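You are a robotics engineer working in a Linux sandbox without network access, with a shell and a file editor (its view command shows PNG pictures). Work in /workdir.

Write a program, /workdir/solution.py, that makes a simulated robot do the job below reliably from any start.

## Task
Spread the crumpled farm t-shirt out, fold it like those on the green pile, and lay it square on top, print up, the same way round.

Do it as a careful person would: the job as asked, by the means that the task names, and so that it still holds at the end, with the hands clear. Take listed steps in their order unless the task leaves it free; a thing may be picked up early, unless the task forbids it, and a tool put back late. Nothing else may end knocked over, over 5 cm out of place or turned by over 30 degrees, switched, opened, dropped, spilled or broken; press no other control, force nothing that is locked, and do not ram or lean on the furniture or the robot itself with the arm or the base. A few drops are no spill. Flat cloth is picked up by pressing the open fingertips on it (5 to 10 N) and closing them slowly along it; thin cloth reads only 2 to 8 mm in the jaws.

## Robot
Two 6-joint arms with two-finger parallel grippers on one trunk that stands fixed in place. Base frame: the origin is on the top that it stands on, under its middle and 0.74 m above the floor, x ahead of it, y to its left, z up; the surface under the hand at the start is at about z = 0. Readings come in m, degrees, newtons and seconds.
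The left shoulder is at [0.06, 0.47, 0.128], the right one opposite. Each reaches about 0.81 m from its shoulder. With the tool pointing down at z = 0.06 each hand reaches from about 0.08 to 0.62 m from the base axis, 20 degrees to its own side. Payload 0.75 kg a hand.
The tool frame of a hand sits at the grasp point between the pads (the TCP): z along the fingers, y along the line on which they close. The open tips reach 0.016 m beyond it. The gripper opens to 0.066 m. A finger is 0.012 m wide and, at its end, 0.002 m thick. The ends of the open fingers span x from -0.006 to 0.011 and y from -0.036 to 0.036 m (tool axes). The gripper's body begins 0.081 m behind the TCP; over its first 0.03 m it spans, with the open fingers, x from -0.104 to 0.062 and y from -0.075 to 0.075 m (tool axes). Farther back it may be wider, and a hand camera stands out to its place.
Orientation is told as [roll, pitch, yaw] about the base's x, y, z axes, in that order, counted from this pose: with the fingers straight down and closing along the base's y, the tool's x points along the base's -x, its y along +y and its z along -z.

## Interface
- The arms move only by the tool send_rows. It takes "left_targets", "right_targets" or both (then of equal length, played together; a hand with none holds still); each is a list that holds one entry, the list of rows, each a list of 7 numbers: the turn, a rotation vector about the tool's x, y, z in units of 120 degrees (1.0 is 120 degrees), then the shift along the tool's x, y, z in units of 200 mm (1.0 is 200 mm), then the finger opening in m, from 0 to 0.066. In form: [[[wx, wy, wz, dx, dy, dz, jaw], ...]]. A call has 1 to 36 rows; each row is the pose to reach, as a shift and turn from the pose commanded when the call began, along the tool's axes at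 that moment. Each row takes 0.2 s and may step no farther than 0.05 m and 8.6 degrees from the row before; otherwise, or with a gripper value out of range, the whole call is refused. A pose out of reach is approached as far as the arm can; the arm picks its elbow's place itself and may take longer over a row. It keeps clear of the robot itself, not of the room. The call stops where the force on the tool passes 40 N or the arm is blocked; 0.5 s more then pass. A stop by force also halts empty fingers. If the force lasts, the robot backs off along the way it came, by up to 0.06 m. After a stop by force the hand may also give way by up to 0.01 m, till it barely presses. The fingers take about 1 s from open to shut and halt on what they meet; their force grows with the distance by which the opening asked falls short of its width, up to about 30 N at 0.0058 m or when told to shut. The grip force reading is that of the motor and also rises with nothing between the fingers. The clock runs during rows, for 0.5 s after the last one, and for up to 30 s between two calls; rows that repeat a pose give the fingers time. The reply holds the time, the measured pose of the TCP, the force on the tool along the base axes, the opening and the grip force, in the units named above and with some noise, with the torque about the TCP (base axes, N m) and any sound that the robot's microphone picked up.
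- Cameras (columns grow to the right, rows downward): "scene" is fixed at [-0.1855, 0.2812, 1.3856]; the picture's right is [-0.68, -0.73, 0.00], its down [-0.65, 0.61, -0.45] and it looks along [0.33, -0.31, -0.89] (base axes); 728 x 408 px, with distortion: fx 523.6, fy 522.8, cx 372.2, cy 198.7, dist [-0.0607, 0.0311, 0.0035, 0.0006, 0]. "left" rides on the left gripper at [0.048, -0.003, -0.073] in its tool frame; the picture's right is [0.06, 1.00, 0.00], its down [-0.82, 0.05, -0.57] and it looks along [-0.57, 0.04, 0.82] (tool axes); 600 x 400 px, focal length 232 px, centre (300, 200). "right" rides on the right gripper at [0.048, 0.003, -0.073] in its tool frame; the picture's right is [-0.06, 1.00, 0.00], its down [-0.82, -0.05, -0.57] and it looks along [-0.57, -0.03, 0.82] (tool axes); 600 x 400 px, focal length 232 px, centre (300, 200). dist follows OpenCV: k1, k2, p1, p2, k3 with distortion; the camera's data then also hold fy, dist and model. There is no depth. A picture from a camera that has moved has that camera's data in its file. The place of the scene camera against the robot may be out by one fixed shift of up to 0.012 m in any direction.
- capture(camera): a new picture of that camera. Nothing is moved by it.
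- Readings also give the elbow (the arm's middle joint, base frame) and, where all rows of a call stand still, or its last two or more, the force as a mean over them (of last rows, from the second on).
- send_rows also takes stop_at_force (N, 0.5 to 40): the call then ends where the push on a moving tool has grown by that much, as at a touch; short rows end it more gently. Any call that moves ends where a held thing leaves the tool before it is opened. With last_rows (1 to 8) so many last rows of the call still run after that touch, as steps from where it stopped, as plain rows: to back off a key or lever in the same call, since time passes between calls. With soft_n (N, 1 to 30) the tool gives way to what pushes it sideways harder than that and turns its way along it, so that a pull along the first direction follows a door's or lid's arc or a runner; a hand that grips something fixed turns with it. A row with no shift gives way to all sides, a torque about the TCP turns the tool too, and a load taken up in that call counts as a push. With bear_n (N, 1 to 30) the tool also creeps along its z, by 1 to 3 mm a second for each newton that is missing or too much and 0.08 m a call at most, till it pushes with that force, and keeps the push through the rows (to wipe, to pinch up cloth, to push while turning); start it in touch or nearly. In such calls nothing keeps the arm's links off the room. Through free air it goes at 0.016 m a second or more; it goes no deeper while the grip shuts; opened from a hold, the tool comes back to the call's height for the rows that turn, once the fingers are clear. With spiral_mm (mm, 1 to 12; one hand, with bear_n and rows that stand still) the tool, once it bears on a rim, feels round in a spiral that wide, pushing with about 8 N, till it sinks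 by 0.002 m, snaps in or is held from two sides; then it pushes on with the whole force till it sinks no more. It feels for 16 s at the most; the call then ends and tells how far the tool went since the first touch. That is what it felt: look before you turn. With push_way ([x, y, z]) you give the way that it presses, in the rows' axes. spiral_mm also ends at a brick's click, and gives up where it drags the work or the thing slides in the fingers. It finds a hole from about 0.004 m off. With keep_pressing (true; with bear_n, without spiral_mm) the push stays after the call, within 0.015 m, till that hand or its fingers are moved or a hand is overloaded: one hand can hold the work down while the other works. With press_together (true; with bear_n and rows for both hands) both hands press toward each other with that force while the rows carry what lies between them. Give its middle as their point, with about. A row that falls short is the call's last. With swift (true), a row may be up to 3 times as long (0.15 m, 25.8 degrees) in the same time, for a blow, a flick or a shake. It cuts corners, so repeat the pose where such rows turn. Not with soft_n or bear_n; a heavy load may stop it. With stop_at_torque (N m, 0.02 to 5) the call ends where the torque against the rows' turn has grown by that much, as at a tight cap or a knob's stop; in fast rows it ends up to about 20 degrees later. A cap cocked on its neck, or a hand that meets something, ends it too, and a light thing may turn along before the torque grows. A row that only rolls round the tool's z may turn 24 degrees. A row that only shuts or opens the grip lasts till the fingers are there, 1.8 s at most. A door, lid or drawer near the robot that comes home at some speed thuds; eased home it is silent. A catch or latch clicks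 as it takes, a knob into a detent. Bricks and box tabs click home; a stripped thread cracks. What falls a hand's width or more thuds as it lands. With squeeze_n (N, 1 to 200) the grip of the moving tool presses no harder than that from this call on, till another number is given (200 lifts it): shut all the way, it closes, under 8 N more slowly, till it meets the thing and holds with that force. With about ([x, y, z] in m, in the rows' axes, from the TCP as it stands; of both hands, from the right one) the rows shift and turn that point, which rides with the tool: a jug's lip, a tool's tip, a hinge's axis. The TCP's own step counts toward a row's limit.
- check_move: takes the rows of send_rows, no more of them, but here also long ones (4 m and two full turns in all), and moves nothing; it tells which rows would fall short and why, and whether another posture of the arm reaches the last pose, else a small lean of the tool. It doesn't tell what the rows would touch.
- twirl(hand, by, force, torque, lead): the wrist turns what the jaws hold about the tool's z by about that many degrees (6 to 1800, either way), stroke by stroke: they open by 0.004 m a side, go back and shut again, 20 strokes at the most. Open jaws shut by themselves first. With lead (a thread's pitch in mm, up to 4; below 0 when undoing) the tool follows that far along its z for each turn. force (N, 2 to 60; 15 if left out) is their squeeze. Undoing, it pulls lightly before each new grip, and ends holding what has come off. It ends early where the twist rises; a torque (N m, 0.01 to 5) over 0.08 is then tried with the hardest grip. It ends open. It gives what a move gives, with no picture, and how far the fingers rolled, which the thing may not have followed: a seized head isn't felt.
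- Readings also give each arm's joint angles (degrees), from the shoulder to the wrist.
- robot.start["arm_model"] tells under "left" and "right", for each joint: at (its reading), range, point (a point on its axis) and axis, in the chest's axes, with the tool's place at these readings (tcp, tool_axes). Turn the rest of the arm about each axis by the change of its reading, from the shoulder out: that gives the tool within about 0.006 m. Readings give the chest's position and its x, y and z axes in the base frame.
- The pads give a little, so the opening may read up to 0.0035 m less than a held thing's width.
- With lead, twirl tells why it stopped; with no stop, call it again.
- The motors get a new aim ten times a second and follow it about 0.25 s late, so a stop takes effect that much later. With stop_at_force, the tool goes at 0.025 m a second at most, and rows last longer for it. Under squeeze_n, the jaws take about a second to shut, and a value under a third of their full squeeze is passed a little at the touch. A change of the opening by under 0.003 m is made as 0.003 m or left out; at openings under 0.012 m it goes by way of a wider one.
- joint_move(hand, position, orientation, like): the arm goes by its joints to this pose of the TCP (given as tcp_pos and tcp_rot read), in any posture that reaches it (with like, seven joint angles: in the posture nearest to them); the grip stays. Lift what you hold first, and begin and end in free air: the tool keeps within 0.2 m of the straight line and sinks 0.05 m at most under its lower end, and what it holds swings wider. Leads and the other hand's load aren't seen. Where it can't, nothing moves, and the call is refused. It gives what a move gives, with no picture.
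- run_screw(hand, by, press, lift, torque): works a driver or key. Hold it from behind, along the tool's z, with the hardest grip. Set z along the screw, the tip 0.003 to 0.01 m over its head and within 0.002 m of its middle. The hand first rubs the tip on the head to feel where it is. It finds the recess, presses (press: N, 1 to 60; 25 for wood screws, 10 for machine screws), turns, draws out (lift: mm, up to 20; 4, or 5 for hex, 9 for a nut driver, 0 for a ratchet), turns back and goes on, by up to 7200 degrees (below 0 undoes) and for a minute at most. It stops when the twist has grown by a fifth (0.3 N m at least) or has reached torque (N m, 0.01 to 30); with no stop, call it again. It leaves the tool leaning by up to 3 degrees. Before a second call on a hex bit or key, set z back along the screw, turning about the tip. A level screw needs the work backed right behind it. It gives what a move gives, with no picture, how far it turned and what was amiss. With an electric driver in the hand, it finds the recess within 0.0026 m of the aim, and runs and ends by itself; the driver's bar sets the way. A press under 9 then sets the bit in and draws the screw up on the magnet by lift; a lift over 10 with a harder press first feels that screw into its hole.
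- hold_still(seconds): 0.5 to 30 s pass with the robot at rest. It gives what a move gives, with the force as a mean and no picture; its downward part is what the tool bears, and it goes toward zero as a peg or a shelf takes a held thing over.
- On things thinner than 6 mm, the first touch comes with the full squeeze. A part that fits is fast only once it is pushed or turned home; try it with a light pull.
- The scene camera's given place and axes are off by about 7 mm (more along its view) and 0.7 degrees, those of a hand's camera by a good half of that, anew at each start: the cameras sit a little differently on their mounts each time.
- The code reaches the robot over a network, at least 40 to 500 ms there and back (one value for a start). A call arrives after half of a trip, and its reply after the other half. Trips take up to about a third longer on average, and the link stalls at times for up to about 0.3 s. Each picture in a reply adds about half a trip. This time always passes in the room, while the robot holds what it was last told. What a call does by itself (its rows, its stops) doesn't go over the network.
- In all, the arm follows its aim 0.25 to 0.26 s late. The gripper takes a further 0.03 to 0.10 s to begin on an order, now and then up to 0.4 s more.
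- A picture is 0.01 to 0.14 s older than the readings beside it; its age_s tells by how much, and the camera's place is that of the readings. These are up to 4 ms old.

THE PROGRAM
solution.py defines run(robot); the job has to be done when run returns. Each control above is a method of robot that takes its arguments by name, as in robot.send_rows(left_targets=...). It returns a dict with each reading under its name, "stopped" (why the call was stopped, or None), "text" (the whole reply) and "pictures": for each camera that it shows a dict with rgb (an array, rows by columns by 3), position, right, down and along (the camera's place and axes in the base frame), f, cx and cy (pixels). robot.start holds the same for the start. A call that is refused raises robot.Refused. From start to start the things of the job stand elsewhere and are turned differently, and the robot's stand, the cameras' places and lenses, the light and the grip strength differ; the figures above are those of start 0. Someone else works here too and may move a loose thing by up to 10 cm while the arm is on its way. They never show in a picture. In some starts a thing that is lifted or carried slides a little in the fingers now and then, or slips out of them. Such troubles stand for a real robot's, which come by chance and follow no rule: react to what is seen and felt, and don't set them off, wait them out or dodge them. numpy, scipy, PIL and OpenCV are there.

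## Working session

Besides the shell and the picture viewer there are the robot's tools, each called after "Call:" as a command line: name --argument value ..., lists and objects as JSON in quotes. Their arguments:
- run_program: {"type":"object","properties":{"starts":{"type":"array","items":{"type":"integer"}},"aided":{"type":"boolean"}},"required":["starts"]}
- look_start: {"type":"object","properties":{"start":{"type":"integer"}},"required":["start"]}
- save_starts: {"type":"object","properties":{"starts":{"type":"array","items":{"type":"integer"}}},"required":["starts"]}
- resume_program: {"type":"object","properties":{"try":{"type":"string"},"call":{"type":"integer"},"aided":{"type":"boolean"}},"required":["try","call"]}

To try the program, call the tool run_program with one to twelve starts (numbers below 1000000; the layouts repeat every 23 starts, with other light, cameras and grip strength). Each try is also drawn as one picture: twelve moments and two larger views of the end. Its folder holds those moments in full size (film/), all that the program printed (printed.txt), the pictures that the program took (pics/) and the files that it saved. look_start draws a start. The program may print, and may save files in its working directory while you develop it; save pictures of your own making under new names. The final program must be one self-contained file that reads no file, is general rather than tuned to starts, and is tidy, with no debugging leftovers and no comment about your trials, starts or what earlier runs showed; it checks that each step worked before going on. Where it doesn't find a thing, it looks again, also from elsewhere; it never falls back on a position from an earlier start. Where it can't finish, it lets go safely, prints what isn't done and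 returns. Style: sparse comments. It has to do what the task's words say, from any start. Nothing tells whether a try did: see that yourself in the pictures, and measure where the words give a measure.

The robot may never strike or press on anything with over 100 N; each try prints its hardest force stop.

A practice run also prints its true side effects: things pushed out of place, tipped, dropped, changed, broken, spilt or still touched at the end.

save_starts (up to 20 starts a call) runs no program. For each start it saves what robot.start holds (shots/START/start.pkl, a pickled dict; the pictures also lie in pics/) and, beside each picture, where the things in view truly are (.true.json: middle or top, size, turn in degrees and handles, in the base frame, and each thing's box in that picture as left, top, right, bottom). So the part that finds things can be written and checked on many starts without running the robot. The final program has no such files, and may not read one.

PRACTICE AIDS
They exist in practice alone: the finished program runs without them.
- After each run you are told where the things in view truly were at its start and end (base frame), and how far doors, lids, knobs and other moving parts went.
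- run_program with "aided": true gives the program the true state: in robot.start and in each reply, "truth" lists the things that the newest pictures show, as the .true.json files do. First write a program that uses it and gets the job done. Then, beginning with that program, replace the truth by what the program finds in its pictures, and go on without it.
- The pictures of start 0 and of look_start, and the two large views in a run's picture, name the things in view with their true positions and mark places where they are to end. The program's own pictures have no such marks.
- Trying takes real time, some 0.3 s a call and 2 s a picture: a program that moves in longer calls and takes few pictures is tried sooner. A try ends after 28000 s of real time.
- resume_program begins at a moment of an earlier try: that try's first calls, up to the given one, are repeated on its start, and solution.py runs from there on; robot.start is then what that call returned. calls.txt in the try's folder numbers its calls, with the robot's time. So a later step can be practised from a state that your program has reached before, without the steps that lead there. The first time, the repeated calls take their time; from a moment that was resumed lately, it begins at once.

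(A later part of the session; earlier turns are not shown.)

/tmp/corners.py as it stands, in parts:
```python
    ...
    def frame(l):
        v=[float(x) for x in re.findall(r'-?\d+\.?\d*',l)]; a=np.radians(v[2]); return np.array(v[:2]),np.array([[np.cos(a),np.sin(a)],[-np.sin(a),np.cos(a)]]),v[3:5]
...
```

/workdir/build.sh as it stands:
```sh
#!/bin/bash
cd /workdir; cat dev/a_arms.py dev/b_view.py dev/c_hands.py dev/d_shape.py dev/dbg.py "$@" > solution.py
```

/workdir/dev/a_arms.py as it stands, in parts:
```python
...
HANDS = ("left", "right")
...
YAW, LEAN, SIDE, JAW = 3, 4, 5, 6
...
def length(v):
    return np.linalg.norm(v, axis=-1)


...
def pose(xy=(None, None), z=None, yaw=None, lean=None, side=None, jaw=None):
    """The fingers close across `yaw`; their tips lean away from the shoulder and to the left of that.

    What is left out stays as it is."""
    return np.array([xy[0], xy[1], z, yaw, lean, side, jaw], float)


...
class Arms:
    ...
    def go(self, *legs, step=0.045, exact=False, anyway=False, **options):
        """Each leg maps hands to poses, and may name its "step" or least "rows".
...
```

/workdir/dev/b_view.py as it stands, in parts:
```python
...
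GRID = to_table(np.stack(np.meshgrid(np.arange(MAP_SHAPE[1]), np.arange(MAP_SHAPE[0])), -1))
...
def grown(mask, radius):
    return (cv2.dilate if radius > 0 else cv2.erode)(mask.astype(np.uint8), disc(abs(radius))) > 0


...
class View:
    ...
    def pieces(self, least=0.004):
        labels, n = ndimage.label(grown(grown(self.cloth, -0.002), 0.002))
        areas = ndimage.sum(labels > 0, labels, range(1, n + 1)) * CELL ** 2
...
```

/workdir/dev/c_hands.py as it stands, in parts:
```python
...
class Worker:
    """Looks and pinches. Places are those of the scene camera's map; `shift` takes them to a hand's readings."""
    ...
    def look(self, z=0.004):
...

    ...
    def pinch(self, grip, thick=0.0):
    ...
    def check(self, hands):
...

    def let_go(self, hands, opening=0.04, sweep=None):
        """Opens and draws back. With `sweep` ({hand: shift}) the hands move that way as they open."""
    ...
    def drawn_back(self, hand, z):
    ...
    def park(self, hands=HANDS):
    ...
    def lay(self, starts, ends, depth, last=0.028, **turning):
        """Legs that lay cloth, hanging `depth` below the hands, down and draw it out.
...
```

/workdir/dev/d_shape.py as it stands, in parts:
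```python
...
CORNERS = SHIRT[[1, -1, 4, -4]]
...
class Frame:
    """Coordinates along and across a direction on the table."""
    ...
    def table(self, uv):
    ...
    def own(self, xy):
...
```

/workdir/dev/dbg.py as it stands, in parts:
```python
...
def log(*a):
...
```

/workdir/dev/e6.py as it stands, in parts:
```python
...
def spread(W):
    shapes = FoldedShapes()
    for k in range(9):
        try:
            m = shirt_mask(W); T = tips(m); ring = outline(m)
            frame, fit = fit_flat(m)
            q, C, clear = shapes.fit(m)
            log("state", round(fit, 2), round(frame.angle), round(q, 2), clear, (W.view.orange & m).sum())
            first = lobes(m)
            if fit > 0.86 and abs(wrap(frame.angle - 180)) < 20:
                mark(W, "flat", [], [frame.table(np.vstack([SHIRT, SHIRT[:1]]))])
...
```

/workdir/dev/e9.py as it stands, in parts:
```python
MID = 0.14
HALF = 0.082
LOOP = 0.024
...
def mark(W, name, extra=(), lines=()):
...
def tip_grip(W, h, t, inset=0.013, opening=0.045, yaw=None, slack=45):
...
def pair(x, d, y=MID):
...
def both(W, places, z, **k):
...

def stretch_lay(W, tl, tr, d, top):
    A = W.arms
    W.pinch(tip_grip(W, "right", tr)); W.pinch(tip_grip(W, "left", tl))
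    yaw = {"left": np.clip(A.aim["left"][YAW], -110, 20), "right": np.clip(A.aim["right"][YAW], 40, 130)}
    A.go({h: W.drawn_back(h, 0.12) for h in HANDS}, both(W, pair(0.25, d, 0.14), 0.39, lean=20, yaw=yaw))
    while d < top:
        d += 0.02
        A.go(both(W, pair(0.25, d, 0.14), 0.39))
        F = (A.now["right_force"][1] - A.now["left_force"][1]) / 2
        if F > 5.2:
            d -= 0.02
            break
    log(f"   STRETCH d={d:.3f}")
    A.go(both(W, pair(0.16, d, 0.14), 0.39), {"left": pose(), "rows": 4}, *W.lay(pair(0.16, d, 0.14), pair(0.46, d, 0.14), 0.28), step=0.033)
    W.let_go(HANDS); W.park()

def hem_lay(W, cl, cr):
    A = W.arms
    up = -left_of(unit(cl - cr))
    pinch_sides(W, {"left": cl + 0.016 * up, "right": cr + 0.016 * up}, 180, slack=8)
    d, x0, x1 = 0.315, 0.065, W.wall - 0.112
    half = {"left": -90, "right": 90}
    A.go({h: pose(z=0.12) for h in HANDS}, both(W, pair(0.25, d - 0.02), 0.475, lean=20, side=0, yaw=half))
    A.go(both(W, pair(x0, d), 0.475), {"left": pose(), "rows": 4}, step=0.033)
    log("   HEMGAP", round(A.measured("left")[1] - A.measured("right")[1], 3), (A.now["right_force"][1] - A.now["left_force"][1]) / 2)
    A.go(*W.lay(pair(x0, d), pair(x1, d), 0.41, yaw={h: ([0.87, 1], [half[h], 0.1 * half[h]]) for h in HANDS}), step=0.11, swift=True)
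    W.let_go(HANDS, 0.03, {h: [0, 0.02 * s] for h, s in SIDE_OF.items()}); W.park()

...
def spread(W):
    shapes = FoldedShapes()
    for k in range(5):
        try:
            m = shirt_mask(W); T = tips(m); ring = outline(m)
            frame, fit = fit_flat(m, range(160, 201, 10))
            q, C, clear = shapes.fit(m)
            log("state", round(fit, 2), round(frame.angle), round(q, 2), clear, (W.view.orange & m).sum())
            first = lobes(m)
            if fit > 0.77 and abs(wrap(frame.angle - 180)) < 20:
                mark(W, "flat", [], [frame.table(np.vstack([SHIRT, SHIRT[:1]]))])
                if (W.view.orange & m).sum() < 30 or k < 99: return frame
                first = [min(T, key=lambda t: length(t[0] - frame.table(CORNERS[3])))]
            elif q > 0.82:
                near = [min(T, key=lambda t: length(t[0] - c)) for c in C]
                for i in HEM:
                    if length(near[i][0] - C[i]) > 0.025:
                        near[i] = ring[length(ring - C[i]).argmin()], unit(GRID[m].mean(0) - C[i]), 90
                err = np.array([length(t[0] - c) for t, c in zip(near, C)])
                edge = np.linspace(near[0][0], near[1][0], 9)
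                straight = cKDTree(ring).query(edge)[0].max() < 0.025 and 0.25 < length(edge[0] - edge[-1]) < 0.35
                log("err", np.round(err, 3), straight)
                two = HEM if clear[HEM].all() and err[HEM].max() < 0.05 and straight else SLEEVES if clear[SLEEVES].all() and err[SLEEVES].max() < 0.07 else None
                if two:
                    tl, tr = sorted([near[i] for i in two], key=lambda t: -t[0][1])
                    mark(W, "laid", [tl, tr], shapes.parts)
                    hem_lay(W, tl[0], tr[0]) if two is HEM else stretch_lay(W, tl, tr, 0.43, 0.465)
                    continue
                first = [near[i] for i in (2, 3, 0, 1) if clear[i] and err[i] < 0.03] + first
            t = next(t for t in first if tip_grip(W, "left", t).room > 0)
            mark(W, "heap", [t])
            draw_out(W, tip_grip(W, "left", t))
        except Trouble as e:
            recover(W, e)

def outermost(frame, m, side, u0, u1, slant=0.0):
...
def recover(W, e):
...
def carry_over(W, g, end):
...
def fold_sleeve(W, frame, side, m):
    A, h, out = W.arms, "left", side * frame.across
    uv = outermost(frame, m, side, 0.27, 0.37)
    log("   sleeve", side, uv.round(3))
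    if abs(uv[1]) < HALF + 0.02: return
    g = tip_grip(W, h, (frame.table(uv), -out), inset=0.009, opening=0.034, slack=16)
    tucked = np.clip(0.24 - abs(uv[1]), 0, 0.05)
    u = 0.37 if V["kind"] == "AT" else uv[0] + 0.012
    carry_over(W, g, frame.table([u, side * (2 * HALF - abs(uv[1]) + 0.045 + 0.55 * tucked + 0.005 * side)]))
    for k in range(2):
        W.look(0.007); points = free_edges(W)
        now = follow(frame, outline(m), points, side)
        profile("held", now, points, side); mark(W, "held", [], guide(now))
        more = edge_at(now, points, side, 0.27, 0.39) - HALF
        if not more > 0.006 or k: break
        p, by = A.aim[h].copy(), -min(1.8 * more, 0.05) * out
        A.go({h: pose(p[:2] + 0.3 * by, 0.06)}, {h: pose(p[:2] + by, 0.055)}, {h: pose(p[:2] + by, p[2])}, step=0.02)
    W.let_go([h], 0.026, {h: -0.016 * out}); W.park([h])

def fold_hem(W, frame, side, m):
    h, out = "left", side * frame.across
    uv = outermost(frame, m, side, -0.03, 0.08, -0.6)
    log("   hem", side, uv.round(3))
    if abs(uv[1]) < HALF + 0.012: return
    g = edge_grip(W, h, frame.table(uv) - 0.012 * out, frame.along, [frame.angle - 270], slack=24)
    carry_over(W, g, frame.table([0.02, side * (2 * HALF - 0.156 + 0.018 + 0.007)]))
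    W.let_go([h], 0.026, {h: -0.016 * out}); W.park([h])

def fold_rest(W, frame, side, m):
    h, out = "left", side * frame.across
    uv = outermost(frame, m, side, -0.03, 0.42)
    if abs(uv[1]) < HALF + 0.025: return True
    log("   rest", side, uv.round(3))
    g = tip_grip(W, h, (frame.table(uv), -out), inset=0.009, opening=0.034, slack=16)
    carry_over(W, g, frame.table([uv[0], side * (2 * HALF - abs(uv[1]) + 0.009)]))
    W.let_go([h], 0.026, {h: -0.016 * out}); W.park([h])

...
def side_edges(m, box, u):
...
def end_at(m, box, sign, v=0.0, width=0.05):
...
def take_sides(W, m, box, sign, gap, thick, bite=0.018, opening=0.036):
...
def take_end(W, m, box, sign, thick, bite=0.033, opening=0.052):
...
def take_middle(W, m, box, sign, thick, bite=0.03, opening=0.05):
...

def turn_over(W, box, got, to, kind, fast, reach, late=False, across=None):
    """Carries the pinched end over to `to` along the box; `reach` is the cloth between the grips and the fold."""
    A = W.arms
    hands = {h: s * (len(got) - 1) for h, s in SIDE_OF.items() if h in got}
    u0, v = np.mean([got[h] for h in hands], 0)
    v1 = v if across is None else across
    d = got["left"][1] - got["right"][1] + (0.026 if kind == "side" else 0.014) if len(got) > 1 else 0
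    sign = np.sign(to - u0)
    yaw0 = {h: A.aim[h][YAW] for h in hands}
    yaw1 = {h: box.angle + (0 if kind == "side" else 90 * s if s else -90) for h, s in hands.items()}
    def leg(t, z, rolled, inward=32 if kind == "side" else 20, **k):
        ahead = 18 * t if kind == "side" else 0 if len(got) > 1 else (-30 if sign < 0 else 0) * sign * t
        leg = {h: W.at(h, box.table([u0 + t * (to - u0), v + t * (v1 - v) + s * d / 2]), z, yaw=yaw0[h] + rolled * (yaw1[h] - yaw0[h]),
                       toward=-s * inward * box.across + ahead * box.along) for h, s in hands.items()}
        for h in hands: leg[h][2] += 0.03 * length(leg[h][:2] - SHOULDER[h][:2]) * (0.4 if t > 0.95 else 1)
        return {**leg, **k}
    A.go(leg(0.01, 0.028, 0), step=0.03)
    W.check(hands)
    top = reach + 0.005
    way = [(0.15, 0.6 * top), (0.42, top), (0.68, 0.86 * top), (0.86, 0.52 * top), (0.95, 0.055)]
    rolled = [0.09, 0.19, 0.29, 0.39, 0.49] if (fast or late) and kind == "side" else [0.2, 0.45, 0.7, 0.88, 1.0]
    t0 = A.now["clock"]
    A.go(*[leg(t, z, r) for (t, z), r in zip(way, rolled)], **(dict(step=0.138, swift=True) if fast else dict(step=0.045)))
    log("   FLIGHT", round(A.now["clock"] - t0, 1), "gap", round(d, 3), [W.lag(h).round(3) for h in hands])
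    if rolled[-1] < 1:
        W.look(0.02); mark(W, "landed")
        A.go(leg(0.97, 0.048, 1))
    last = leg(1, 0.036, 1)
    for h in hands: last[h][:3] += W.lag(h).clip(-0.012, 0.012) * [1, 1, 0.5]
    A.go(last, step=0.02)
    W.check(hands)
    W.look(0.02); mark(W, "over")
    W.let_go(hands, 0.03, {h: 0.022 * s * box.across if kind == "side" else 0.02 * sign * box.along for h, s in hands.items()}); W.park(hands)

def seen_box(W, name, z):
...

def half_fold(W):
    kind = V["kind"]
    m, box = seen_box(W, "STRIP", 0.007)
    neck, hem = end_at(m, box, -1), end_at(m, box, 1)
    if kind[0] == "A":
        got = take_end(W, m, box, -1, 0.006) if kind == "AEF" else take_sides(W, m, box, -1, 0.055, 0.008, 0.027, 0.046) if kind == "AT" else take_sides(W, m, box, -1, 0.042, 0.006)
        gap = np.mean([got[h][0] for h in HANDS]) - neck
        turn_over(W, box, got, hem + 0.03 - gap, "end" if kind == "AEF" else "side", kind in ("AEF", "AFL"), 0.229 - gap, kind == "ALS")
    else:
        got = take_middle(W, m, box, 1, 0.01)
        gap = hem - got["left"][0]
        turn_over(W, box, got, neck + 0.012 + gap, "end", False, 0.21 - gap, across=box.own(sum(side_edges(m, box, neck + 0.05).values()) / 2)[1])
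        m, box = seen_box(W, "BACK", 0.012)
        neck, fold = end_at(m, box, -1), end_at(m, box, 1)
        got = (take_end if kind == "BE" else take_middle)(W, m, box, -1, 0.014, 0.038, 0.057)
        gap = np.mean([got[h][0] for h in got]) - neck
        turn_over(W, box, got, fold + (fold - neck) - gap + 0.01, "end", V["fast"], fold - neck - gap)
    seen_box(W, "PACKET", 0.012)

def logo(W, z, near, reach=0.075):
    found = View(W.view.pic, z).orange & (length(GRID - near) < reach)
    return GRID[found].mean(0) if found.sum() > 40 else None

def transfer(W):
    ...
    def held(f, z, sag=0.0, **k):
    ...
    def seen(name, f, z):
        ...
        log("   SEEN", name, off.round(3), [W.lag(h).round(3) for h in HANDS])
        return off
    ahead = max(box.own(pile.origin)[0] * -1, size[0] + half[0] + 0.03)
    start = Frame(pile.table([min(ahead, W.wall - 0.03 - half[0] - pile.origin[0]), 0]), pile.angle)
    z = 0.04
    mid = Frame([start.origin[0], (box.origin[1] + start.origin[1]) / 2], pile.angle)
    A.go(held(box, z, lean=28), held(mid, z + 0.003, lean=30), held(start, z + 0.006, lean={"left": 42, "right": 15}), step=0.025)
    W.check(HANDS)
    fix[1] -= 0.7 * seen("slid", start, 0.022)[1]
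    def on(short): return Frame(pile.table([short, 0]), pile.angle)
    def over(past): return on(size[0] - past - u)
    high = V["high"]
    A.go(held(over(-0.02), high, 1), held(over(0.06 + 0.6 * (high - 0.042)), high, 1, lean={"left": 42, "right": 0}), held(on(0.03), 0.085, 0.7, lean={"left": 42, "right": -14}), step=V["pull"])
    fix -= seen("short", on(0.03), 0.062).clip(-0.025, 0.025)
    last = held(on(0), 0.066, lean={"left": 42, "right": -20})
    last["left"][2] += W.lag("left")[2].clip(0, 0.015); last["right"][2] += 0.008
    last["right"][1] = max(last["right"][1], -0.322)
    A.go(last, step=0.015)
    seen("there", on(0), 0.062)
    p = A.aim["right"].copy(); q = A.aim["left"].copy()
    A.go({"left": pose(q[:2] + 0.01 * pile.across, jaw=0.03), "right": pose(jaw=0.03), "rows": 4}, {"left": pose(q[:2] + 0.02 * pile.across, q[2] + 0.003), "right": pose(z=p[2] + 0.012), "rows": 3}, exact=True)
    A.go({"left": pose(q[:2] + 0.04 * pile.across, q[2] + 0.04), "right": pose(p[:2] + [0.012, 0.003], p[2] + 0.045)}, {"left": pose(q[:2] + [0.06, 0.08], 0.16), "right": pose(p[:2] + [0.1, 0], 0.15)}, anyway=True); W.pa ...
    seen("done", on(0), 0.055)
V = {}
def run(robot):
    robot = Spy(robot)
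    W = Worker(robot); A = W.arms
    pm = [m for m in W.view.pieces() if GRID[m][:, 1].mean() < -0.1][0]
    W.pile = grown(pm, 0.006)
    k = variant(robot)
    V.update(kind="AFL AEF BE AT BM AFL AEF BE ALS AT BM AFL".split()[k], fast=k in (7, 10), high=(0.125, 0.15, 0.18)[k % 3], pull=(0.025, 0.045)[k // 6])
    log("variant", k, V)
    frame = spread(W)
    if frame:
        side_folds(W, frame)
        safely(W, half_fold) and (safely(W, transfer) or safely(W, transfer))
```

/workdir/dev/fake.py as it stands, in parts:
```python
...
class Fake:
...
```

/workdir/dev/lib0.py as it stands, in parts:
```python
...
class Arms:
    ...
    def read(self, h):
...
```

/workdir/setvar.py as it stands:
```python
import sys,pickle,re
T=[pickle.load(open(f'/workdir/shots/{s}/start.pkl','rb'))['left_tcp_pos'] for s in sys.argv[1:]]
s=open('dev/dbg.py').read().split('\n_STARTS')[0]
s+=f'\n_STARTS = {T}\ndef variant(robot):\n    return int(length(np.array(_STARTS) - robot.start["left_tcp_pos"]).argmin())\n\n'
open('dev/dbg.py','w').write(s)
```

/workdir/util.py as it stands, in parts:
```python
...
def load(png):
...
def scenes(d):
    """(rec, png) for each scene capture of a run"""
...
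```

View /workdir/v/a.jpg

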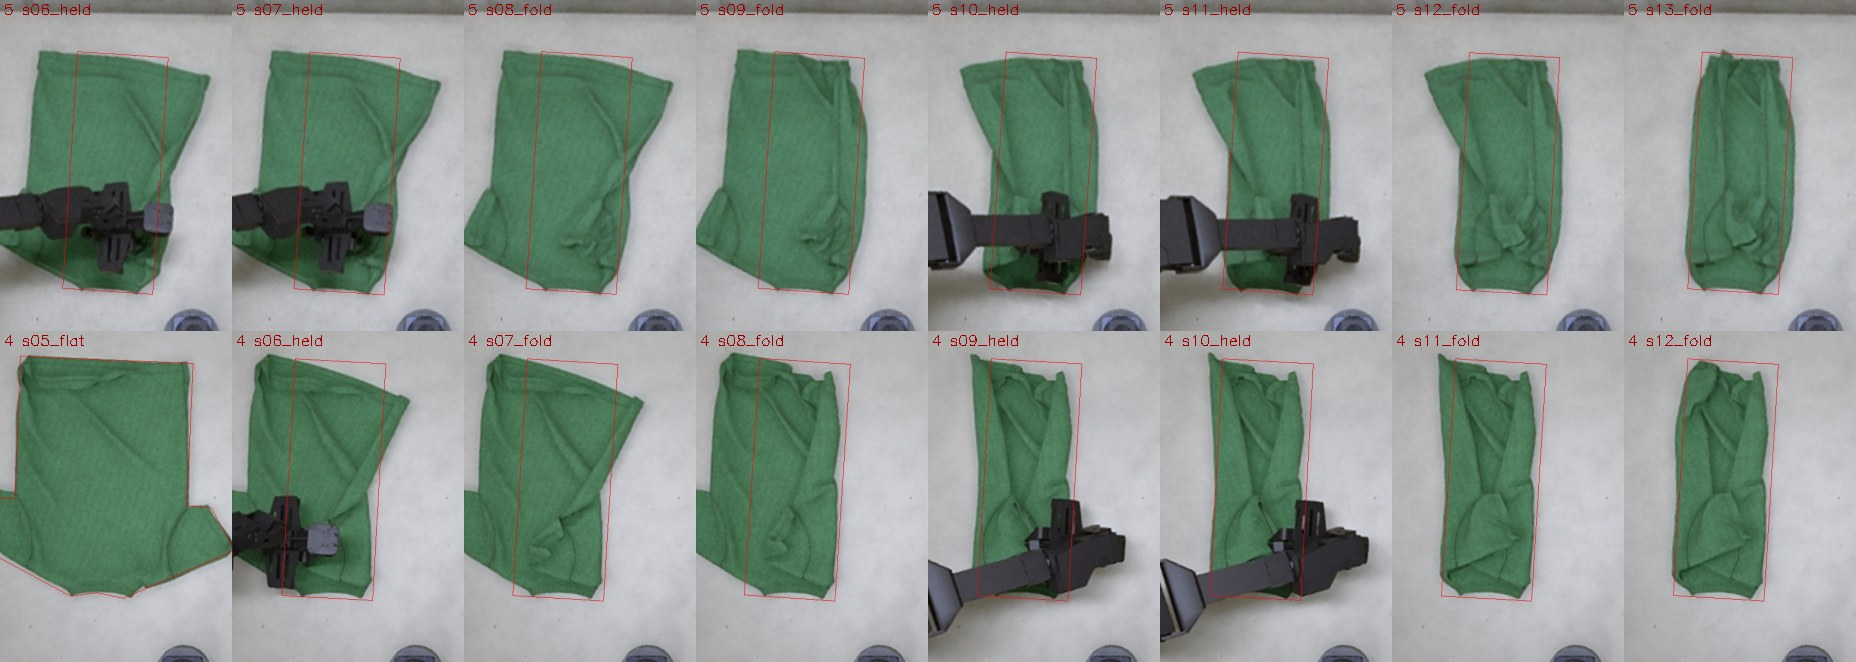

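```bash
cd /workdir
python3 - <<'EOF'
s=open('dev/e9.py').read()
s=s.replace("HALF = 0.082","HALF = 0.076")
a=s.index("def stretch_lay"); b=s.index("def hem_lay")
s=s[:a]+'''def stretch_lay(W, tl, tr, d, top, sleeves=False):
    A = W.arms
    W.pinch(tip_grip(W, "right", tr)); W.pinch(tip_grip(W, "left", tl))
    yaw = {"left": np.clip(A.aim["left"][YAW], -110, 20), "right": np.clip(A.aim["right"][YAW], 40, 130)}
    y = 0.115 if sleeves else MID
    A.go({h: W.drawn_back(h, 0.12) for h in HANDS}, both(W, pair(0.25, d, y), 0.4, lean=20, yaw=yaw))
    while d < top:
        d += 0.02
        A.go(both(W, pair(0.25, d, y), 0.4))
        F = (A.now["right_force"][1] - A.now["left_force"][1]) / 2
        if F > 5.2:
            d -= 0.02
            break
    log(f"   STRETCH d={d:.3f}")
    W.check(HANDS)
    if sleeves:
        A.go(both(W, pair(0.12, d, y), 0.41), {"left": pose(), "rows": 4}, step=0.033)
        A.go(*W.lay(pair(0.12, d, y), pair(W.wall - 0.115, d, MID), 0.38), step=0.1, swift=True)
    else:
        A.go(both(W, pair(0.16, d), 0.39), {"left": pose(), "rows": 4}, *W.lay(pair(0.16, d), pair(0.46, d), 0.28), step=0.033)
    W.let_go(HANDS); W.park()

'''+s[b:]
s=s.replace("stretch_lay(W, tl, tr, 0.43, 0.465)","stretch_lay(W, tl, tr, 0.43, 0.465, True)")
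s=s.replace("for k in range(5):","for k in range(9):")
s=s.replace('''                if (W.view.orange & m).sum() < 30 or k < 99: return frame
                first = [min(T, key=lambda t: length(t[0] - frame.table(CORNERS[3])))]
''','''                uv = frame.own(ring)
                middle = uv[abs(uv[:, 1]) < 0.1, 0]
                long = np.percentile(middle, 90) - np.percentile(middle, 30)
                ends = [outermost(frame, m, s, 0.27, 0.39) for s in (-1, 1)]
                log("   FLAT", long.round(3), np.round(ends, 3).tolist())
                sleeves = [(frame.table(e), -s * frame.across) for e, s in zip(ends, (-1, 1))]
                if (W.view.orange & m).sum() > 30:
                    first = sleeves
                elif fit > 0.86 and long > 0.395 and min(abs(e[1]) for e in ends) > 0.183 or k > 5:
                    return frame
                else:
                    stretch_lay(W, *sleeves, min(0.43, length(ends[0] - ends[1]) + 0.01), 0.465, True)
                    continue
''')
s=s.replace('''    tucked = np.clip(0.24 - abs(uv[1]), 0, 0.05)
    u = 0.37 if V["kind"] == "AT" else uv[0] + 0.012
    carry_over(W, g, frame.table([u, side * (2 * HALF - abs(uv[1]) + 0.045 + 0.55 * tucked + 0.005 * side)]))
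''','''    carry_over(W, g, frame.table([uv[0] + 0.012, side * (2 * HALF - abs(uv[1]) + 0.048 + 0.01 * side)]))
''')
s=s.replace("side * (2 * HALF - 0.156 + 0.018 + 0.007)","side * (2 * HALF - 0.156 + 0.02 + 0.014 * side)")
s=s.replace("if abs(uv[1]) < HALF + 0.025: return True","if abs(uv[1]) < HALF + 0.035: return True")
s=s.replace('''    A.go(leg(0.01, 0.028, 0), step=0.03)
''','''    back = np.clip(box.table([u0 - gap, v])[0] - (W.wall - 0.52), 0, 0.06)
    u0, to = u0 - back, to - back
    A.go(leg(0, 0.028, 0), step=0.03)
''')
s=s.replace("def turn_over(W, box, got, to, kind, fast, reach, late=False, across=None):","def turn_over(W, box, got, gap, to, kind, fast, reach, late=False, across=None):")
s=s.replace('''        W.look(0.02); mark(W, "landed")
''','')
a=s.index("def half_fold"); b=s.index("def logo")
s=s[:a]+'''def half_fold(W):
    kind = V["kind"]
    m, box = seen_box(W, "STRIP", 0.007)
    neck, hem = end_at(m, box, -1), end_at(m, box, 1)
    got = take_end(W, m, box, -1, 0.006) if kind == "AEF" else take_middle(W, m, box, -1, 0.006, 0.038, 0.057) if kind == "AM" else take_sides(W, m, box, -1, 0.042, 0.006)
    gap = np.mean([got[h][0] for h in got]) - neck
    across = box.own(sum(side_edges(m, box, hem - 0.06).values()) / 2)[1]
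    turn_over(W, box, got, gap, neck + 0.452 - gap, "side" if kind == "AFL" else "end", True, 0.226 - gap, across=across)
    seen_box(W, "PACKET", 0.012)

'''+s[b:]
a=s.index('    fix[1] -= 0.7 * seen("slid"'); b=s.index('    last = held(on(0), 0.066')
s=s[:a]+'''    fix -= [1, 0.7] * seen("slid", start, 0.022).clip(-0.025, 0.025)
    def on(short): return Frame(pile.table([short, 0]), pile.angle)
    def over(past): return on(size[0] - past - u)
    high = V["high"]
    A.go(held(over(-0.02), high, 1), held(over(0.055 + 0.6 * (high - 0.042)), high, 1, lean={"left": 42, "right": 0}), held(on(0.025), 0.08, 0.7, lean={"left": 42, "right": -14}),
         **(dict(step=0.135, swift=True) if V["swift"] else dict(step=0.045)))
    seen("short", on(0.025), 0.062)
'''+s[b:]
s=s.replace('''    V.update(kind="AFL AEF BE AT BM AFL AEF BE ALS AT BM AFL".split()[k], fast=k in (7, 10), high=(0.125, 0.15, 0.18)[k % 3], pull=(0.025, 0.045)[k // 6])
''','''    V.update(kind=("AFL", "AEF", "AM")[k % 3], swift=k in (0, 1, 2, 3, 4, 6, 7), high=(0.105, 0.105, 0.14, 0.14, 0.14, 0.15, 0.105, 0.105, 0.15, 0.12, 0.12, 0.125)[k])
''')
open('dev/e10.py','w').write(s)
EOF
cat > /tmp/t3.py <<'EOF'
import sys,glob; sys.path.insert(0,'/workdir/dev'); sys.path.insert(0,'/workdir')
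from fake import *
import util,time
def pics(d):
    return {r['n']:util.load(p) for r,p in util.scenes('/workdir/runs/'+d)}
def setup(run,st):
    global P,f,W
    P=pics(f'{run}_start{st}'); print(P.keys())
    f=Fake(st); f.cur=P[1]
    W=S.Worker(f); W.pile=S.grown([m for m in W.view.pieces() if S.GRID[m][:, 1].mean() < -0.1][0],0.006); print(W.wall); W.park()
def stage(name,pic,fn):
    f.cur=pic; t=time.time(); c=f.r['clock']; print('==',name); S.log('==',name)
    W.shift={h:np.zeros(2) for h in S.HANDS}
    try: fn()
    except S.Trouble as e: print('TROUBLE',e); S.recover(W,e)
    print('   cpu',round(time.time()-t,1),'robot',round(f.r['clock']-c,1))
if __name__=='__main__':
    setup('014',5)
    f.pics=[P[k] for k in (29,45,60)]
    stage('spread',P[29],lambda:S.spread(W))
    for kind in ("AFL","AEF","AM"):
        S.V.update(kind=kind); f.pics=[]
        stage('half '+kind,P[104],lambda:S.half_fold(W))
    for hi,sw in ((0.105,1),(0.14,1),(0.15,0)):
        S.V.update(high=hi,swift=sw); f.pics=[]
        stage('transfer',P[124],lambda:S.transfer(W))
    for st in (0,2,9,10,17,6,13,4,1):
        setup('014',st); L=open(f'/workdir/runs/014_start{st}/log.txt').read().split('\n')
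        i=[k for k,l in enumerate(L) if l.startswith('state')][-1]; n=int(L[i-1].split()[0][1:]) if 'pic' in L[i-1] else int(L[i-2].split()[0][1:])
        f.pics=[P[n]]+[pics('014_start5')[60]]*3
        stage(f'flat {st}',P[n],lambda:S.spread(W))
EOF
./build.sh dev/e10.py && python3 /tmp/t3.py | grep -v dict_keys; grep -E "==|FLAT|FLIGHT|tight|trouble" /tmp/t/log.txt | cut -c1-200 | head -70
```

```text
0.6
== spread
   cpu 2.2 robot 66.8
== half AFL
   cpu 0.8 robot 35.6
== half AEF
t 128.4 rows 6 tight (-0.003, 'left', 5, [0.52, 0.18, 0.05, 86.97, 13.94, -17.36, 0.0])
   cpu 0.8 robot 29.6
== half AM
   cpu 0.5 robot 20.4
== transfer
   cpu 1.1 robot 32.4
== transfer
   cpu 1.2 robot 32.4
== transfer
   cpu 1.1 robot 33.6
0.596
== flat 0
   cpu 1.0 robot 30.0
0.6339999999999999
== flat 2
   cpu 1.0 robot 28.8
0.582
== flat 9
   cpu 1.0 robot 29.2
0.594
== flat 10
   cpu 1.0 robot 30.2
0.576
== flat 17
   cpu 0.4 robot 0.0
0.596
== flat 6
   cpu 0.5 robot 0.0
0.606
== flat 13
   cpu 1.6 robot 54.0
0.6499999999999999
== flat 4
   cpu 0.5 robot 0.0
0.604
== flat 1
   cpu 0.5 robot 0.0
== spread
   FLAT 0.423 [[0.346, -0.206], [0.347, 0.198]]
== half AFL
   FLIGHT 2.0 gap 0.154 [array([-0.,  0.,  0.]), array([ 0.,  0., -0.])]
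== half AEF
   FLIGHT 1.8 gap 0.118 [array([-0., -0., -0.]), array([-0.,  0., -0.])]
== half AM
   FLIGHT 1.8 gap 0 [array([ 0.,  0., -0.])]
== transfer
== transfer
== transfer
== flat 0
   FLAT 0.366 [[0.32, -0.235], [0.366, 0.177]]
   FLAT 0.423 [[0.346, -0.206], [0.347, 0.198]]
== flat 2
   FLAT 0.391 [[0.33, -0.238], [0.354, 0.197]]
   FLAT 0.423 [[0.346, -0.206], [0.347, 0.198]]
== flat 9
   FLAT 0.381 [[0.331, -0.237], [0.33, 0.232]]
   FLAT 0.423 [[0.346, -0.206], [0.347, 0.198]]
== flat 10
   FLAT 0.42 [[0.271, -0.179], [0.341, 0.222]]
   FLAT 0.423 [[0.346, -0.206], [0.347, 0.198]]
== flat 17
   FLAT 0.403 [[0.327, -0.24], [0.371, 0.188]]
== flat 6
   FLAT 0.407 [[0.283, -0.212], [0.324, 0.238]]
== flat 13
   FLAT 0.418 [[0.34, -0.219], [0.331, 0.236]]
   FLAT 0.423 [[0.346, -0.206], [0.347, 0.198]]
== flat 4
   FLAT 0.422 [[0.317, -0.237], [0.33, 0.24]]
== flat 1
   FLAT 0.426 [[0.295, -0.215], [0.328, 0.234]]
```

```bash
cd /workdir && ls shots | tr '\n' ' ' && python3 setvar.py 7 8 11 12 14 16 18 19 20 21 22 23 && ./build.sh dev/e10.py && tail -5 dev/dbg.py | cut -c1-400
```

```text
0 1 10 11 12 13 14 15 16 17 18 19 2 20 21 22 23 24 25 3 4 46 47 5 6 7 8 9 
_STARTS = [[0.347, 0.4629, 0.3358], [0.2951, 0.376, 0.2913], [0.3104, 0.3255, 0.264], [0.2935, 0.4506, 0.3489], [0.2668, 0.3591, 0.3474], [0.2644, 0.358, 0.3381], [0.3045, 0.4594, 0.2755], [0.2803, 0.3115, 0.3076], [0.3307, 0.4246, 0.3141], [0.3704, 0.4619, 0.2981], [0.2932, 0.4269, 0.3147], [0.3295, 0.3844, 0.24]]
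def variant(robot):
    return int(length(np.array(_STARTS) - robot.start["left_tcp_pos"]).argmin())
```

Call:
run_program --starts '[7,8,11,12,14,16,18,19,20,21,22,23]' --aided true

```text
start 7: the program ran to its end; ended at 400 s after 181 calls; force stops 0; side effects: none; picture: runs/015_start7/film.png
truly, at the start (base frame, m): green farm t-shirt middle [0.219, 0.185, 0.036], its own corners (two of the hem, then the upper outer ends) [[0.194, 0.168, 0.002], [0.227, 0.213, 0.002], [0.229, 0.273, 0.001], [0.251, 0.134, 0.001]], the middle of its top edge [0.22, 0.229, 0.056], 18% lying open; castings tin middle [0.552, -0.46, 0.37], turned -82.0 degrees; castings tin middle [0.544, -0.388, 0.37], turned -83.0 degrees; castings tin middle [0.551, -0.316, 0.37], turned -94.0 degrees; castings tin middle [0.545, -0.244, 0.37], turned -99.0 degrees; worm tea bottle middle [0.548, 0.14, 0.395], turned -90.0 degrees; castings tin middle [0.551, -0.172, 0.37], turned -91.0 degrees; folded green t-shirt middle [0.153, -0.233, 0.031], turned -89.0 degrees; folded green t-shirt middle [0.151, -0.23, 0.01], turned -91.0 degrees; worm tea bottle middle [0.549, 0.08, 0.395], turned -99.0 degrees; worm tea bottle middle [0.546, -0.1, 0.395], turned -82.0 degrees
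truly, at the end (base frame, m): green farm t-shirt middle [0.285, 0.159, 0.004], its own corners (two of the hem, then the upper outer ends) [[0.519, 0.304, 0.012], [0.502, 0.008, 0.012], [0.164, -0.079, 0.015], [0.176, 0.396, 0.004]], the middle of its top edge [0.097, 0.166, 0.002], 96% lying open; folded green t-shirt middle [0.153, -0.233, 0.031], turned -89.0 degrees; castings tin middle [0.552, -0.46, 0.37], turned -82.0 degrees; castings tin middle [0.544, -0.388, 0.37], turned -83.0 degrees; folded green t-shirt middle [0.151, -0.23, 0.01], turned -91.0 degrees; castings tin middle [0.551, -0.316, 0.37], turned -94.0 degrees; castings tin middle [0.545, -0.244, 0.37], turned -99.0 degrees; castings tin middle [0.551, -0.172, 0.37], turned -91.0 degrees

start 8: the program ran to its end; ended at 380 s after 179 calls; force stops 1, the hardest at 40 N; side effects: none; picture: runs/015_start8/film.png
truly, at the start (base frame, m): green farm t-shirt middle [0.15, 0.112, 0.036], its own corners (two of the hem, then the upper outer ends) [[0.125, 0.096, 0.002], [0.158, 0.14, 0.002], [0.161, 0.2, 0.001], [0.182, 0.061, 0.001]], the middle of its top edge [0.152, 0.156, 0.056], 17% lying open; worm tea bottle middle [0.548, 0.14, 0.395], turned -90.0 degrees; worm tea bottle middle [0.549, 0.08, 0.395], turned -99.0 degrees; folded green t-shirt middle [0.153, -0.233, 0.031], turned -89.0 degrees; folded green t-shirt middle [0.151, -0.23, 0.01], turned -91.0 degrees; worm tea bottle middle [0.547, 0.02, 0.395], turned -95.0 degrees; worm tea bottle middle [0.546, -0.1, 0.395], turned -82.0 degrees
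truly, at the end (base frame, m): green farm t-shirt middle [0.393, 0.118, 0.005], its own corners (two of the hem, then the upper outer ends) [[0.179, 0.282, 0.002], [0.189, -0.031, 0.014], [0.499, -0.099, 0.01], [0.477, 0.357, 0.013]], the middle of its top edge [0.429, 0.103, 0.006], 75% lying open; folded green t-shirt middle [0.153, -0.233, 0.031], turned -89.0 degrees; folded green t-shirt middle [0.151, -0.23, 0.01], turned -91.0 degrees

start 11: the program ran to its end; ended at 265 s after 133 calls; force stops 0; side effects: none; picture: runs/015_start11/film.png
truly, at the start (base frame, m): green farm t-shirt middle [0.226, 0.226, 0.036], its own corners (two of the hem, then the upper outer ends) [[0.204, 0.206, 0.002], [0.229, 0.255, 0.002], [0.222, 0.314, 0.001], [0.266, 0.18, 0.001]], the middle of its top edge [0.221, 0.269, 0.056], 17% lying open; castings tin middle [0.552, -0.46, 0.37], turned -82.0 degrees; castings tin middle [0.544, -0.388, 0.37], turned -83.0 degrees; castings tin middle [0.551, -0.316, 0.37], turned -94.0 degrees; castings tin middle [0.545, -0.244, 0.37], turned -99.0 degrees; castings tin middle [0.551, -0.172, 0.37], turned -91.0 degrees; folded green t-shirt middle [0.153, -0.233, 0.031], turned -89.0 degrees; folded green t-shirt middle [0.151, -0.23, 0.01], turned -91.0 degrees; worm tea bottle middle [0.546, -0.1, 0.395], turned -82.0 degrees
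truly, at the end (base frame, m): green farm t-shirt middle [0.124, -0.26, 0.057], its own corners (two of the hem, then the upper outer ends) [[0.238, -0.27, 0.068], [0.221, -0.317, 0.064], [0.156, -0.216, 0.058], [0.115, -0.315, 0.051]], the middle of its top edge [0.219, -0.271, 0.079], 23% lying open; castings tin middle [0.552, -0.46, 0.37], turned -82.0 degrees; castings tin middle [0.544, -0.388, 0.37], turned -83.0 degrees; folded green t-shirt middle [0.151, -0.229, 0.031], turned -90.0 degrees; castings tin middle [0.551, -0.316, 0.37], turned -94.0 degrees; folded green t-shirt middle [0.15, -0.228, 0.01], turned -93.0 degrees; castings tin middle [0.545, -0.244, 0.37], turned -99.0 degrees; castings tin middle [0.551, -0.172, 0.37], turned -91.0 degrees

start 12: the program ran to its end; ended at 397 s after 160 calls; force stops 0; side effects: none; picture: runs/015_start12/film.png
truly, at the start (base frame, m): green farm t-shirt middle [0.166, 0.166, 0.036], its own corners (two of the hem, then the upper outer ends) [[0.16, 0.137, 0.002], [0.152, 0.192, 0.002], [0.111, 0.236, 0.001], [0.225, 0.153, 0.001]], the middle of its top edge [0.136, 0.198, 0.056], 17% lying open; castings tin middle [0.552, -0.46, 0.37], turned -82.0 degrees; castings tin middle [0.544, -0.388, 0.37], turned -83.0 degrees; castings tin middle [0.551, -0.316, 0.37], turned -94.0 degrees; castings tin middle [0.545, -0.244, 0.37], turned -99.0 degrees; castings tin middle [0.551, -0.172, 0.37], turned -91.0 degrees; worm tea bottle middle [0.548, 0.14, 0.395], turned -90.0 degrees; folded green t-shirt middle [0.153, -0.233, 0.031], turned -89.0 degrees; folded green t-shirt middle [0.151, -0.23, 0.01], turned -91.0 degrees; worm tea bottle middle [0.546, -0.1, 0.395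], turned -82.0 degrees; worm tea bottle middle [0.549, 0.08, 0.395], turned -99.0 degrees
truly, at the end (base frame, m): green farm t-shirt middle [0.15, -0.247, 0.056], its own corners (two of the hem, then the upper outer ends) [[0.22, -0.213, 0.069], [0.191, -0.334, 0.051], [0.161, -0.232, 0.064], [0.245, -0.176, 0.053]], the middle of its top edge [0.257, -0.275, 0.043], 28% lying open; folded green t-shirt middle [0.152, -0.231, 0.031], turned -90.0 degrees; castings tin middle [0.544, -0.388, 0.37], turned -83.0 degrees; castings tin middle [0.552, -0.46, 0.37], turned -82.0 degrees; folded green t-shirt middle [0.151, -0.229, 0.01], turned -92.0 degrees; castings tin middle [0.551, -0.316, 0.37], turned -94.0 degrees; castings tin middle [0.545, -0.244, 0.37], turned -99.0 degrees; castings tin middle [0.551, -0.172, 0.37], turned -91.0 degrees

start 14: the program ran to its end; ended at 545 s after 228 calls; force stops 0; side effects: none; picture: runs/015_start14/film.png
truly, at the start (base frame, m): green farm t-shirt middle [0.229, 0.176, 0.036], its own corners (two of the hem, then the upper outer ends) [[0.21, 0.153, 0.002], [0.229, 0.205, 0.002], [0.216, 0.263, 0.001], [0.274, 0.135, 0.001]], the middle of its top edge [0.219, 0.218, 0.056], 17% lying open; castings tin middle [0.552, -0.46, 0.37], turned -82.0 degrees; castings tin middle [0.544, -0.388, 0.37], turned -83.0 degrees; castings tin middle [0.551, -0.316, 0.37], turned -94.0 degrees; castings tin middle [0.545, -0.244, 0.37], turned -99.0 degrees; worm tea bottle middle [0.548, 0.14, 0.395], turned -90.0 degrees; castings tin middle [0.551, -0.172, 0.37], turned -91.0 degrees; worm tea bottle middle [0.549, 0.08, 0.395], turned -99.0 degrees; folded green t-shirt middle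 [0.153, -0.233, 0.031], turned -89.0 degrees; folded green t-shirt middle [0.151, -0.23, 0.01], turned -91.0 degrees; worm tea bottle middle [0.547, 0.02, 0.395], turned -95.0 degrees; worm tea bottle middle [0.546, -0.1, 0.395], turned -82.0 degrees
truly, at the end (base frame, m): green farm t-shirt middle [0.141, -0.244, 0.058], its own corners (two of the hem, then the upper outer ends) [[0.252, -0.228, 0.059], [0.241, -0.265, 0.055], [0.165, -0.209, 0.059], [0.172, -0.287, 0.054]], the middle of its top edge [0.239, -0.249, 0.06], 24% lying open; castings tin middle [0.552, -0.46, 0.37], turned -82.0 degrees; castings tin middle [0.544, -0.388, 0.37], turned -83.0 degrees; folded green t-shirt middle [0.152, -0.233, 0.031], turned -89.0 degrees; folded green t-shirt middle [0.151, -0.23, 0.01], turned -91.0 degrees; castings tin middle [0.551, -0.316, 0.37], turned -94.0 degrees; castings tin middle [0.545, -0.244, 0.37], turned -99.0 degrees; castings tin middle [0.551, -0.172, 0.37], turned -91.0 degrees

start 16: the program ran to its end; ended at 252 s after 135 calls; force stops 0; side effects: none; picture: runs/015_start16/film.png
truly, at the start (base frame, m): green farm t-shirt middle [0.208, 0.131, 0.036], its own corners (two of the hem, then the upper outer ends) [[0.189, 0.108, 0.002], [0.208, 0.16, 0.002], [0.193, 0.218, 0.001], [0.254, 0.091, 0.001]], the middle of its top edge [0.197, 0.173, 0.056], 17% lying open; castings tin middle [0.551, -0.316, 0.37], turned -94.0 degrees; castings tin middle [0.545, -0.244, 0.37], turned -99.0 degrees; worm tea bottle middle [0.548, 0.14, 0.395], turned -90.0 degrees; castings tin middle [0.551, -0.172, 0.37], turned -91.0 degrees; folded green t-shirt middle [0.153, -0.233, 0.031], turned -89.0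 degrees; worm tea bottle middle [0.549, 0.08, 0.395], turned -99.0 degrees; folded green t-shirt middle [0.151, -0.23, 0.01], turned -91.0 degrees; worm tea bottle middle [0.546, -0.1, 0.395], turned -82.0 degrees; worm tea bottle middle [0.547, 0.02, 0.395], turned -95.0 degrees
truly, at the end (base frame, m): green farm t-shirt middle [0.138, -0.255, 0.056], its own corners (two of the hem, then the upper outer ends) [[0.263, -0.266, 0.07], [0.24, -0.353, 0.046], [0.157, -0.221, 0.058], [0.155, -0.274, 0.047]], the middle of its top edge [0.23, -0.268, 0.064], 27% lying open; folded green t-shirt middle [0.153, -0.233, 0.031], turned -89.0 degrees; folded green t-shirt middle [0.151, -0.229, 0.01], turned -91.0 degrees; castings tin middle [0.551, -0.316, 0.37], turned -94.0 degrees; castings tin middle [0.545, -0.244, 0.37], turned -99.0 degrees; castings tin middle [0.551, -0.172, 0.37], turned -91.0 degrees

start 18: the program ran to its end; ended at 543 s after 226 calls; force stops 0; side effects: none; picture: runs/015_start18/film.png
truly, at the start (base frame, m): green farm t-shirt middle [0.266, 0.244, 0.036], its own corners (two of the hem, then the upper outer ends) [[0.252, 0.217, 0.002], [0.259, 0.272, 0.002], [0.232, 0.326, 0.001], [0.319, 0.215, 0.001]], the middle of its top edge [0.246, 0.283, 0.056], 17% lying open; folded green t-shirt middle [0.203, -0.233, 0.031], turned -89.0 degrees; folded green t-shirt middle [0.201, -0.23, 0.01], turned -91.0 degrees; worm tea bottle middle [0.598, 0.14, 0.395], turned -90.0 degrees
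truly, at the end (base frame, m): green farm t-shirt middle [0.203, -0.237, 0.055], its own corners (two of the hem, then the upper outer ends) [[0.282, -0.207, 0.057], [0.269, -0.259, 0.057], [0.242, -0.232, 0.061], [0.215, -0.208, 0.063]], the middle of its top edge [0.303, -0.248, 0.025], 27% lying open; folded green t-shirt middle [0.174, -0.231, 0.031], turned -89.0 degrees; folded green t-shirt middle [0.194, -0.229, 0.01], turned -92.0 degrees

start 19: the program ran to its end; ended at 313 s after 140 calls; force stops 0; side effects: none; picture: runs/015_start19/film.png
truly, at the start (base frame, m): green farm t-shirt middle [0.145, 0.22, 0.036], its own corners (two of the hem, then the upper outer ends) [[0.134, 0.192, 0.002], [0.135, 0.248, 0.002], [0.103, 0.298, 0.001], [0.201, 0.197, 0.001]], the middle of its top edge [0.121, 0.257, 0.056], 17% lying open; worm tea bottle middle [0.548, 0.14, 0.395], turned -90.0 degrees; castings tin middle [0.545, -0.244, 0.37], turned -99.0 degrees; worm tea bottle middle [0.549, 0.08, 0.395], turned -99.0 degrees; castings tin middle [0.551, -0.172, 0.37], turned -91.0 degrees; worm tea bottle middle [0.547, 0.02, 0.395], turned -95.0 degrees; folded green t-shirt middle [0.153, -0.233, 0.031], turned -89.0 degrees; folded green t-shirt middle [0.151, -0.23, 0.01], turned -91.0 degrees
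truly, at the end (base frame, m): green farm t-shirt middle [0.145, -0.226, 0.056], its own corners (two of the hem, then the upper outer ends) [[0.238, -0.214, 0.046], [0.211, -0.3, 0.05], [0.18, -0.231, 0.049], [0.166, -0.16, 0.057]], the middle of its top edge [0.247, -0.24, 0.055], 25% lying open; folded green t-shirt middle [0.131, -0.216, 0.031], turned -96.0 degrees; folded green t-shirt middle [0.138, -0.22, 0.01], turned -98.0 degrees; castings tin middle [0.545, -0.244, 0.37], turned -99.0 degrees; castings tin middle [0.551, -0.172, 0.37], turned -91.0 degrees

start 20: the program ran to its end; ended at 310 s after 141 calls; force stops 0; side effects: none; picture: runs/015_start20/film.png
truly, at the start (base frame, m): green farm t-shirt middle [0.255, 0.212, 0.036], its own corners (two of the hem, then the upper outer ends) [[0.234, 0.19, 0.002], [0.256, 0.24, 0.002], [0.245, 0.299, 0.001], [0.298, 0.169, 0.001]], the middle of its top edge [0.246, 0.254, 0.056], 17% lying open; folded green t-shirt middle [0.203, -0.233, 0.031], turned -89.0 degrees; folded green t-shirt middle [0.201, -0.23, 0.01], turned -91.0 degrees; worm tea bottle middle [0.598, 0.14, 0.395], turned -90.0 degrees; castings tin middle [0.601, -0.172, 0.37], turned -91.0 degrees; worm tea bottle middle [0.599, 0.08, 0.395], turned -99.0 degrees
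truly, at the end (base frame, m): green farm t-shirt middle [0.195, -0.235, 0.057], its own corners (two of the hem, then the upper outer ends) [[0.327, -0.251, 0.055], [0.294, -0.292, 0.052], [0.222, -0.199, 0.06], [0.175, -0.276, 0.055]], the middle of its top edge [0.286, -0.254, 0.065], 26% lying open; folded green t-shirt middle [0.203, -0.233, 0.031], turned -89.0 degrees; folded green t-shirt middle [0.201, -0.23, 0.01], turned -91.0 degrees; castings tin middle [0.601, -0.172, 0.37], turned -91.0 degrees

start 21: the program ran to its end; ended at 296 s after 141 calls; force stops 0; side effects: none; picture: runs/015_start21/film.png
truly, at the start (base frame, m): green farm t-shirt middle [0.233, 0.218, 0.036], its own corners (two of the hem, then the upper outer ends) [[0.216, 0.193, 0.002], [0.231, 0.246, 0.002], [0.212, 0.303, 0.001], [0.282, 0.181, 0.001]], the middle of its top edge [0.219, 0.259, 0.056], 17% lying open; castings tin middle [0.551, -0.316, 0.37], turned -94.0 degrees; castings tin middle [0.545, -0.244, 0.37], turned -99.0 degrees; worm tea bottle middle [0.548, 0.14, 0.395], turned -90.0 degrees; castings tin middle [0.551, -0.172, 0.37], turned -91.0 degrees; folded green t-shirt middle [0.153, -0.233, 0.031], turned -89.0 degrees; folded green t-shirt middle [0.151, -0.23, 0.01], turned -91.0 degrees; worm tea bottle middle [0.549, 0.08, 0.395], turned -99.0 degrees
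truly, at the end (base frame, m): green farm t-shirt middle [0.14, -0.235, 0.057], its own corners (two of the hem, then the upper outer ends) [[0.22, -0.211, 0.058], [0.202, -0.272, 0.061], [0.173, -0.209, 0.063], [0.168, -0.185, 0.06]], the middle of its top edge [0.252, -0.217, 0.043], 27% lying open; folded green t-shirt middle [0.149, -0.231, 0.031], turned -90.0 degrees; castings tin middle [0.551, -0.316, 0.37], turned -94.0 degrees; folded green t-shirt middle [0.15, -0.229, 0.01], turned -92.0 degrees; castings tin middle [0.545, -0.244, 0.37], turned -99.0 degrees; castings tin middle [0.551, -0.172, 0.37], turned -91.0 degrees

start 22: the program ran to its end; ended at 374 s after 153 calls; force stops 0; side effects: none; picture: runs/015_start22/film.png
truly, at the start (base frame, m): green farm t-shirt middle [0.269, 0.183, 0.036], its own corners (two of the hem, then the upper outer ends) [[0.248, 0.162, 0.002], [0.272, 0.212, 0.002], [0.263, 0.271, 0.001], [0.311, 0.139, 0.001]], the middle of its top edge [0.262, 0.226, 0.056], 17% lying open; folded green t-shirt middle [0.203, -0.233, 0.031], turned -89.0 degrees; folded green t-shirt middle [0.201, -0.23, 0.01], turned -91.0 degrees; worm tea bottle middle [0.598, 0.14, 0.395], turned -90.0 degrees
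truly, at the end (base frame, m): green farm t-shirt middle [0.208, -0.251, 0.056], its own corners (two of the hem, then the upper outer ends) [[0.216, -0.146, 0.055], [0.297, -0.165, 0.044], [0.162, -0.247, 0.059], [0.226, -0.236, 0.053]], the middle of its top edge [0.213, -0.134, 0.059], 27% lying open; folded green t-shirt middle [0.203, -0.232, 0.031], turned -89.0 degrees; folded green t-shirt middle [0.201, -0.23, 0.01], turned -91.0 degrees

start 23: the program ran to its end; ended at 297 s after 133 calls; force stops 0; side effects: none; picture: runs/015_start23/film.png
truly, at the start (base frame, m): green farm t-shirt middle [0.224, 0.186, 0.036], its own corners (two of the hem, then the upper outer ends) [[0.203, 0.164, 0.002], [0.225, 0.214, 0.002], [0.215, 0.273, 0.001], [0.266, 0.142, 0.001]], the middle of its top edge [0.216, 0.228, 0.056], 17% lying open; castings tin middle [0.552, -0.46, 0.37], turned -82.0 degrees; castings tin middle [0.544, -0.388, 0.37], turned -83.0 degrees; castings tin middle [0.551, -0.316, 0.37], turned -94.0 degrees; castings tin middle [0.545, -0.244, 0.37], turned -99.0 degrees; castings tin middle [0.551, -0.172, 0.37], turned -91.0 degrees; worm tea bottle middle [0.549, 0.08, 0.395], turned -99.0 degrees; folded green t-shirt middle [0.153, -0.233, 0.031], turned -89.0 degrees; folded green t-shirt middle [0.151, -0.23, 0.01], turned -91.0 degrees; worm tea bottle middle [0.547, 0.02, 0.395], turned -95.0 degrees
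truly, at the end (base frame, m): green farm t-shirt middle [0.152, -0.239, 0.056], its own corners (two of the hem, then the upper outer ends) [[0.273, -0.243, 0.07], [0.251, -0.31, 0.056], [0.154, -0.18, 0.063], [0.173, -0.268, 0.047]], the middle of its top edge [0.244, -0.223, 0.081], 28% lying open; castings tin middle [0.552, -0.46, 0.37], turned -82.0 degrees; castings tin middle [0.544, -0.388, 0.37], turned -83.0 degrees; folded green t-shirt middle [0.153, -0.233, 0.031], turned -89.0 degrees; castings tin middle [0.551, -0.316, 0.37], turned -94.0 degrees; folded green t-shirt middle [0.151, -0.23, 0.01], turned -91.0 degrees; castings tin middle [0.545, -0.244, 0.37], turned -99.0 degrees; castings tin middle [0.551, -0.172, 0.37], turned -91.0 degrees
```

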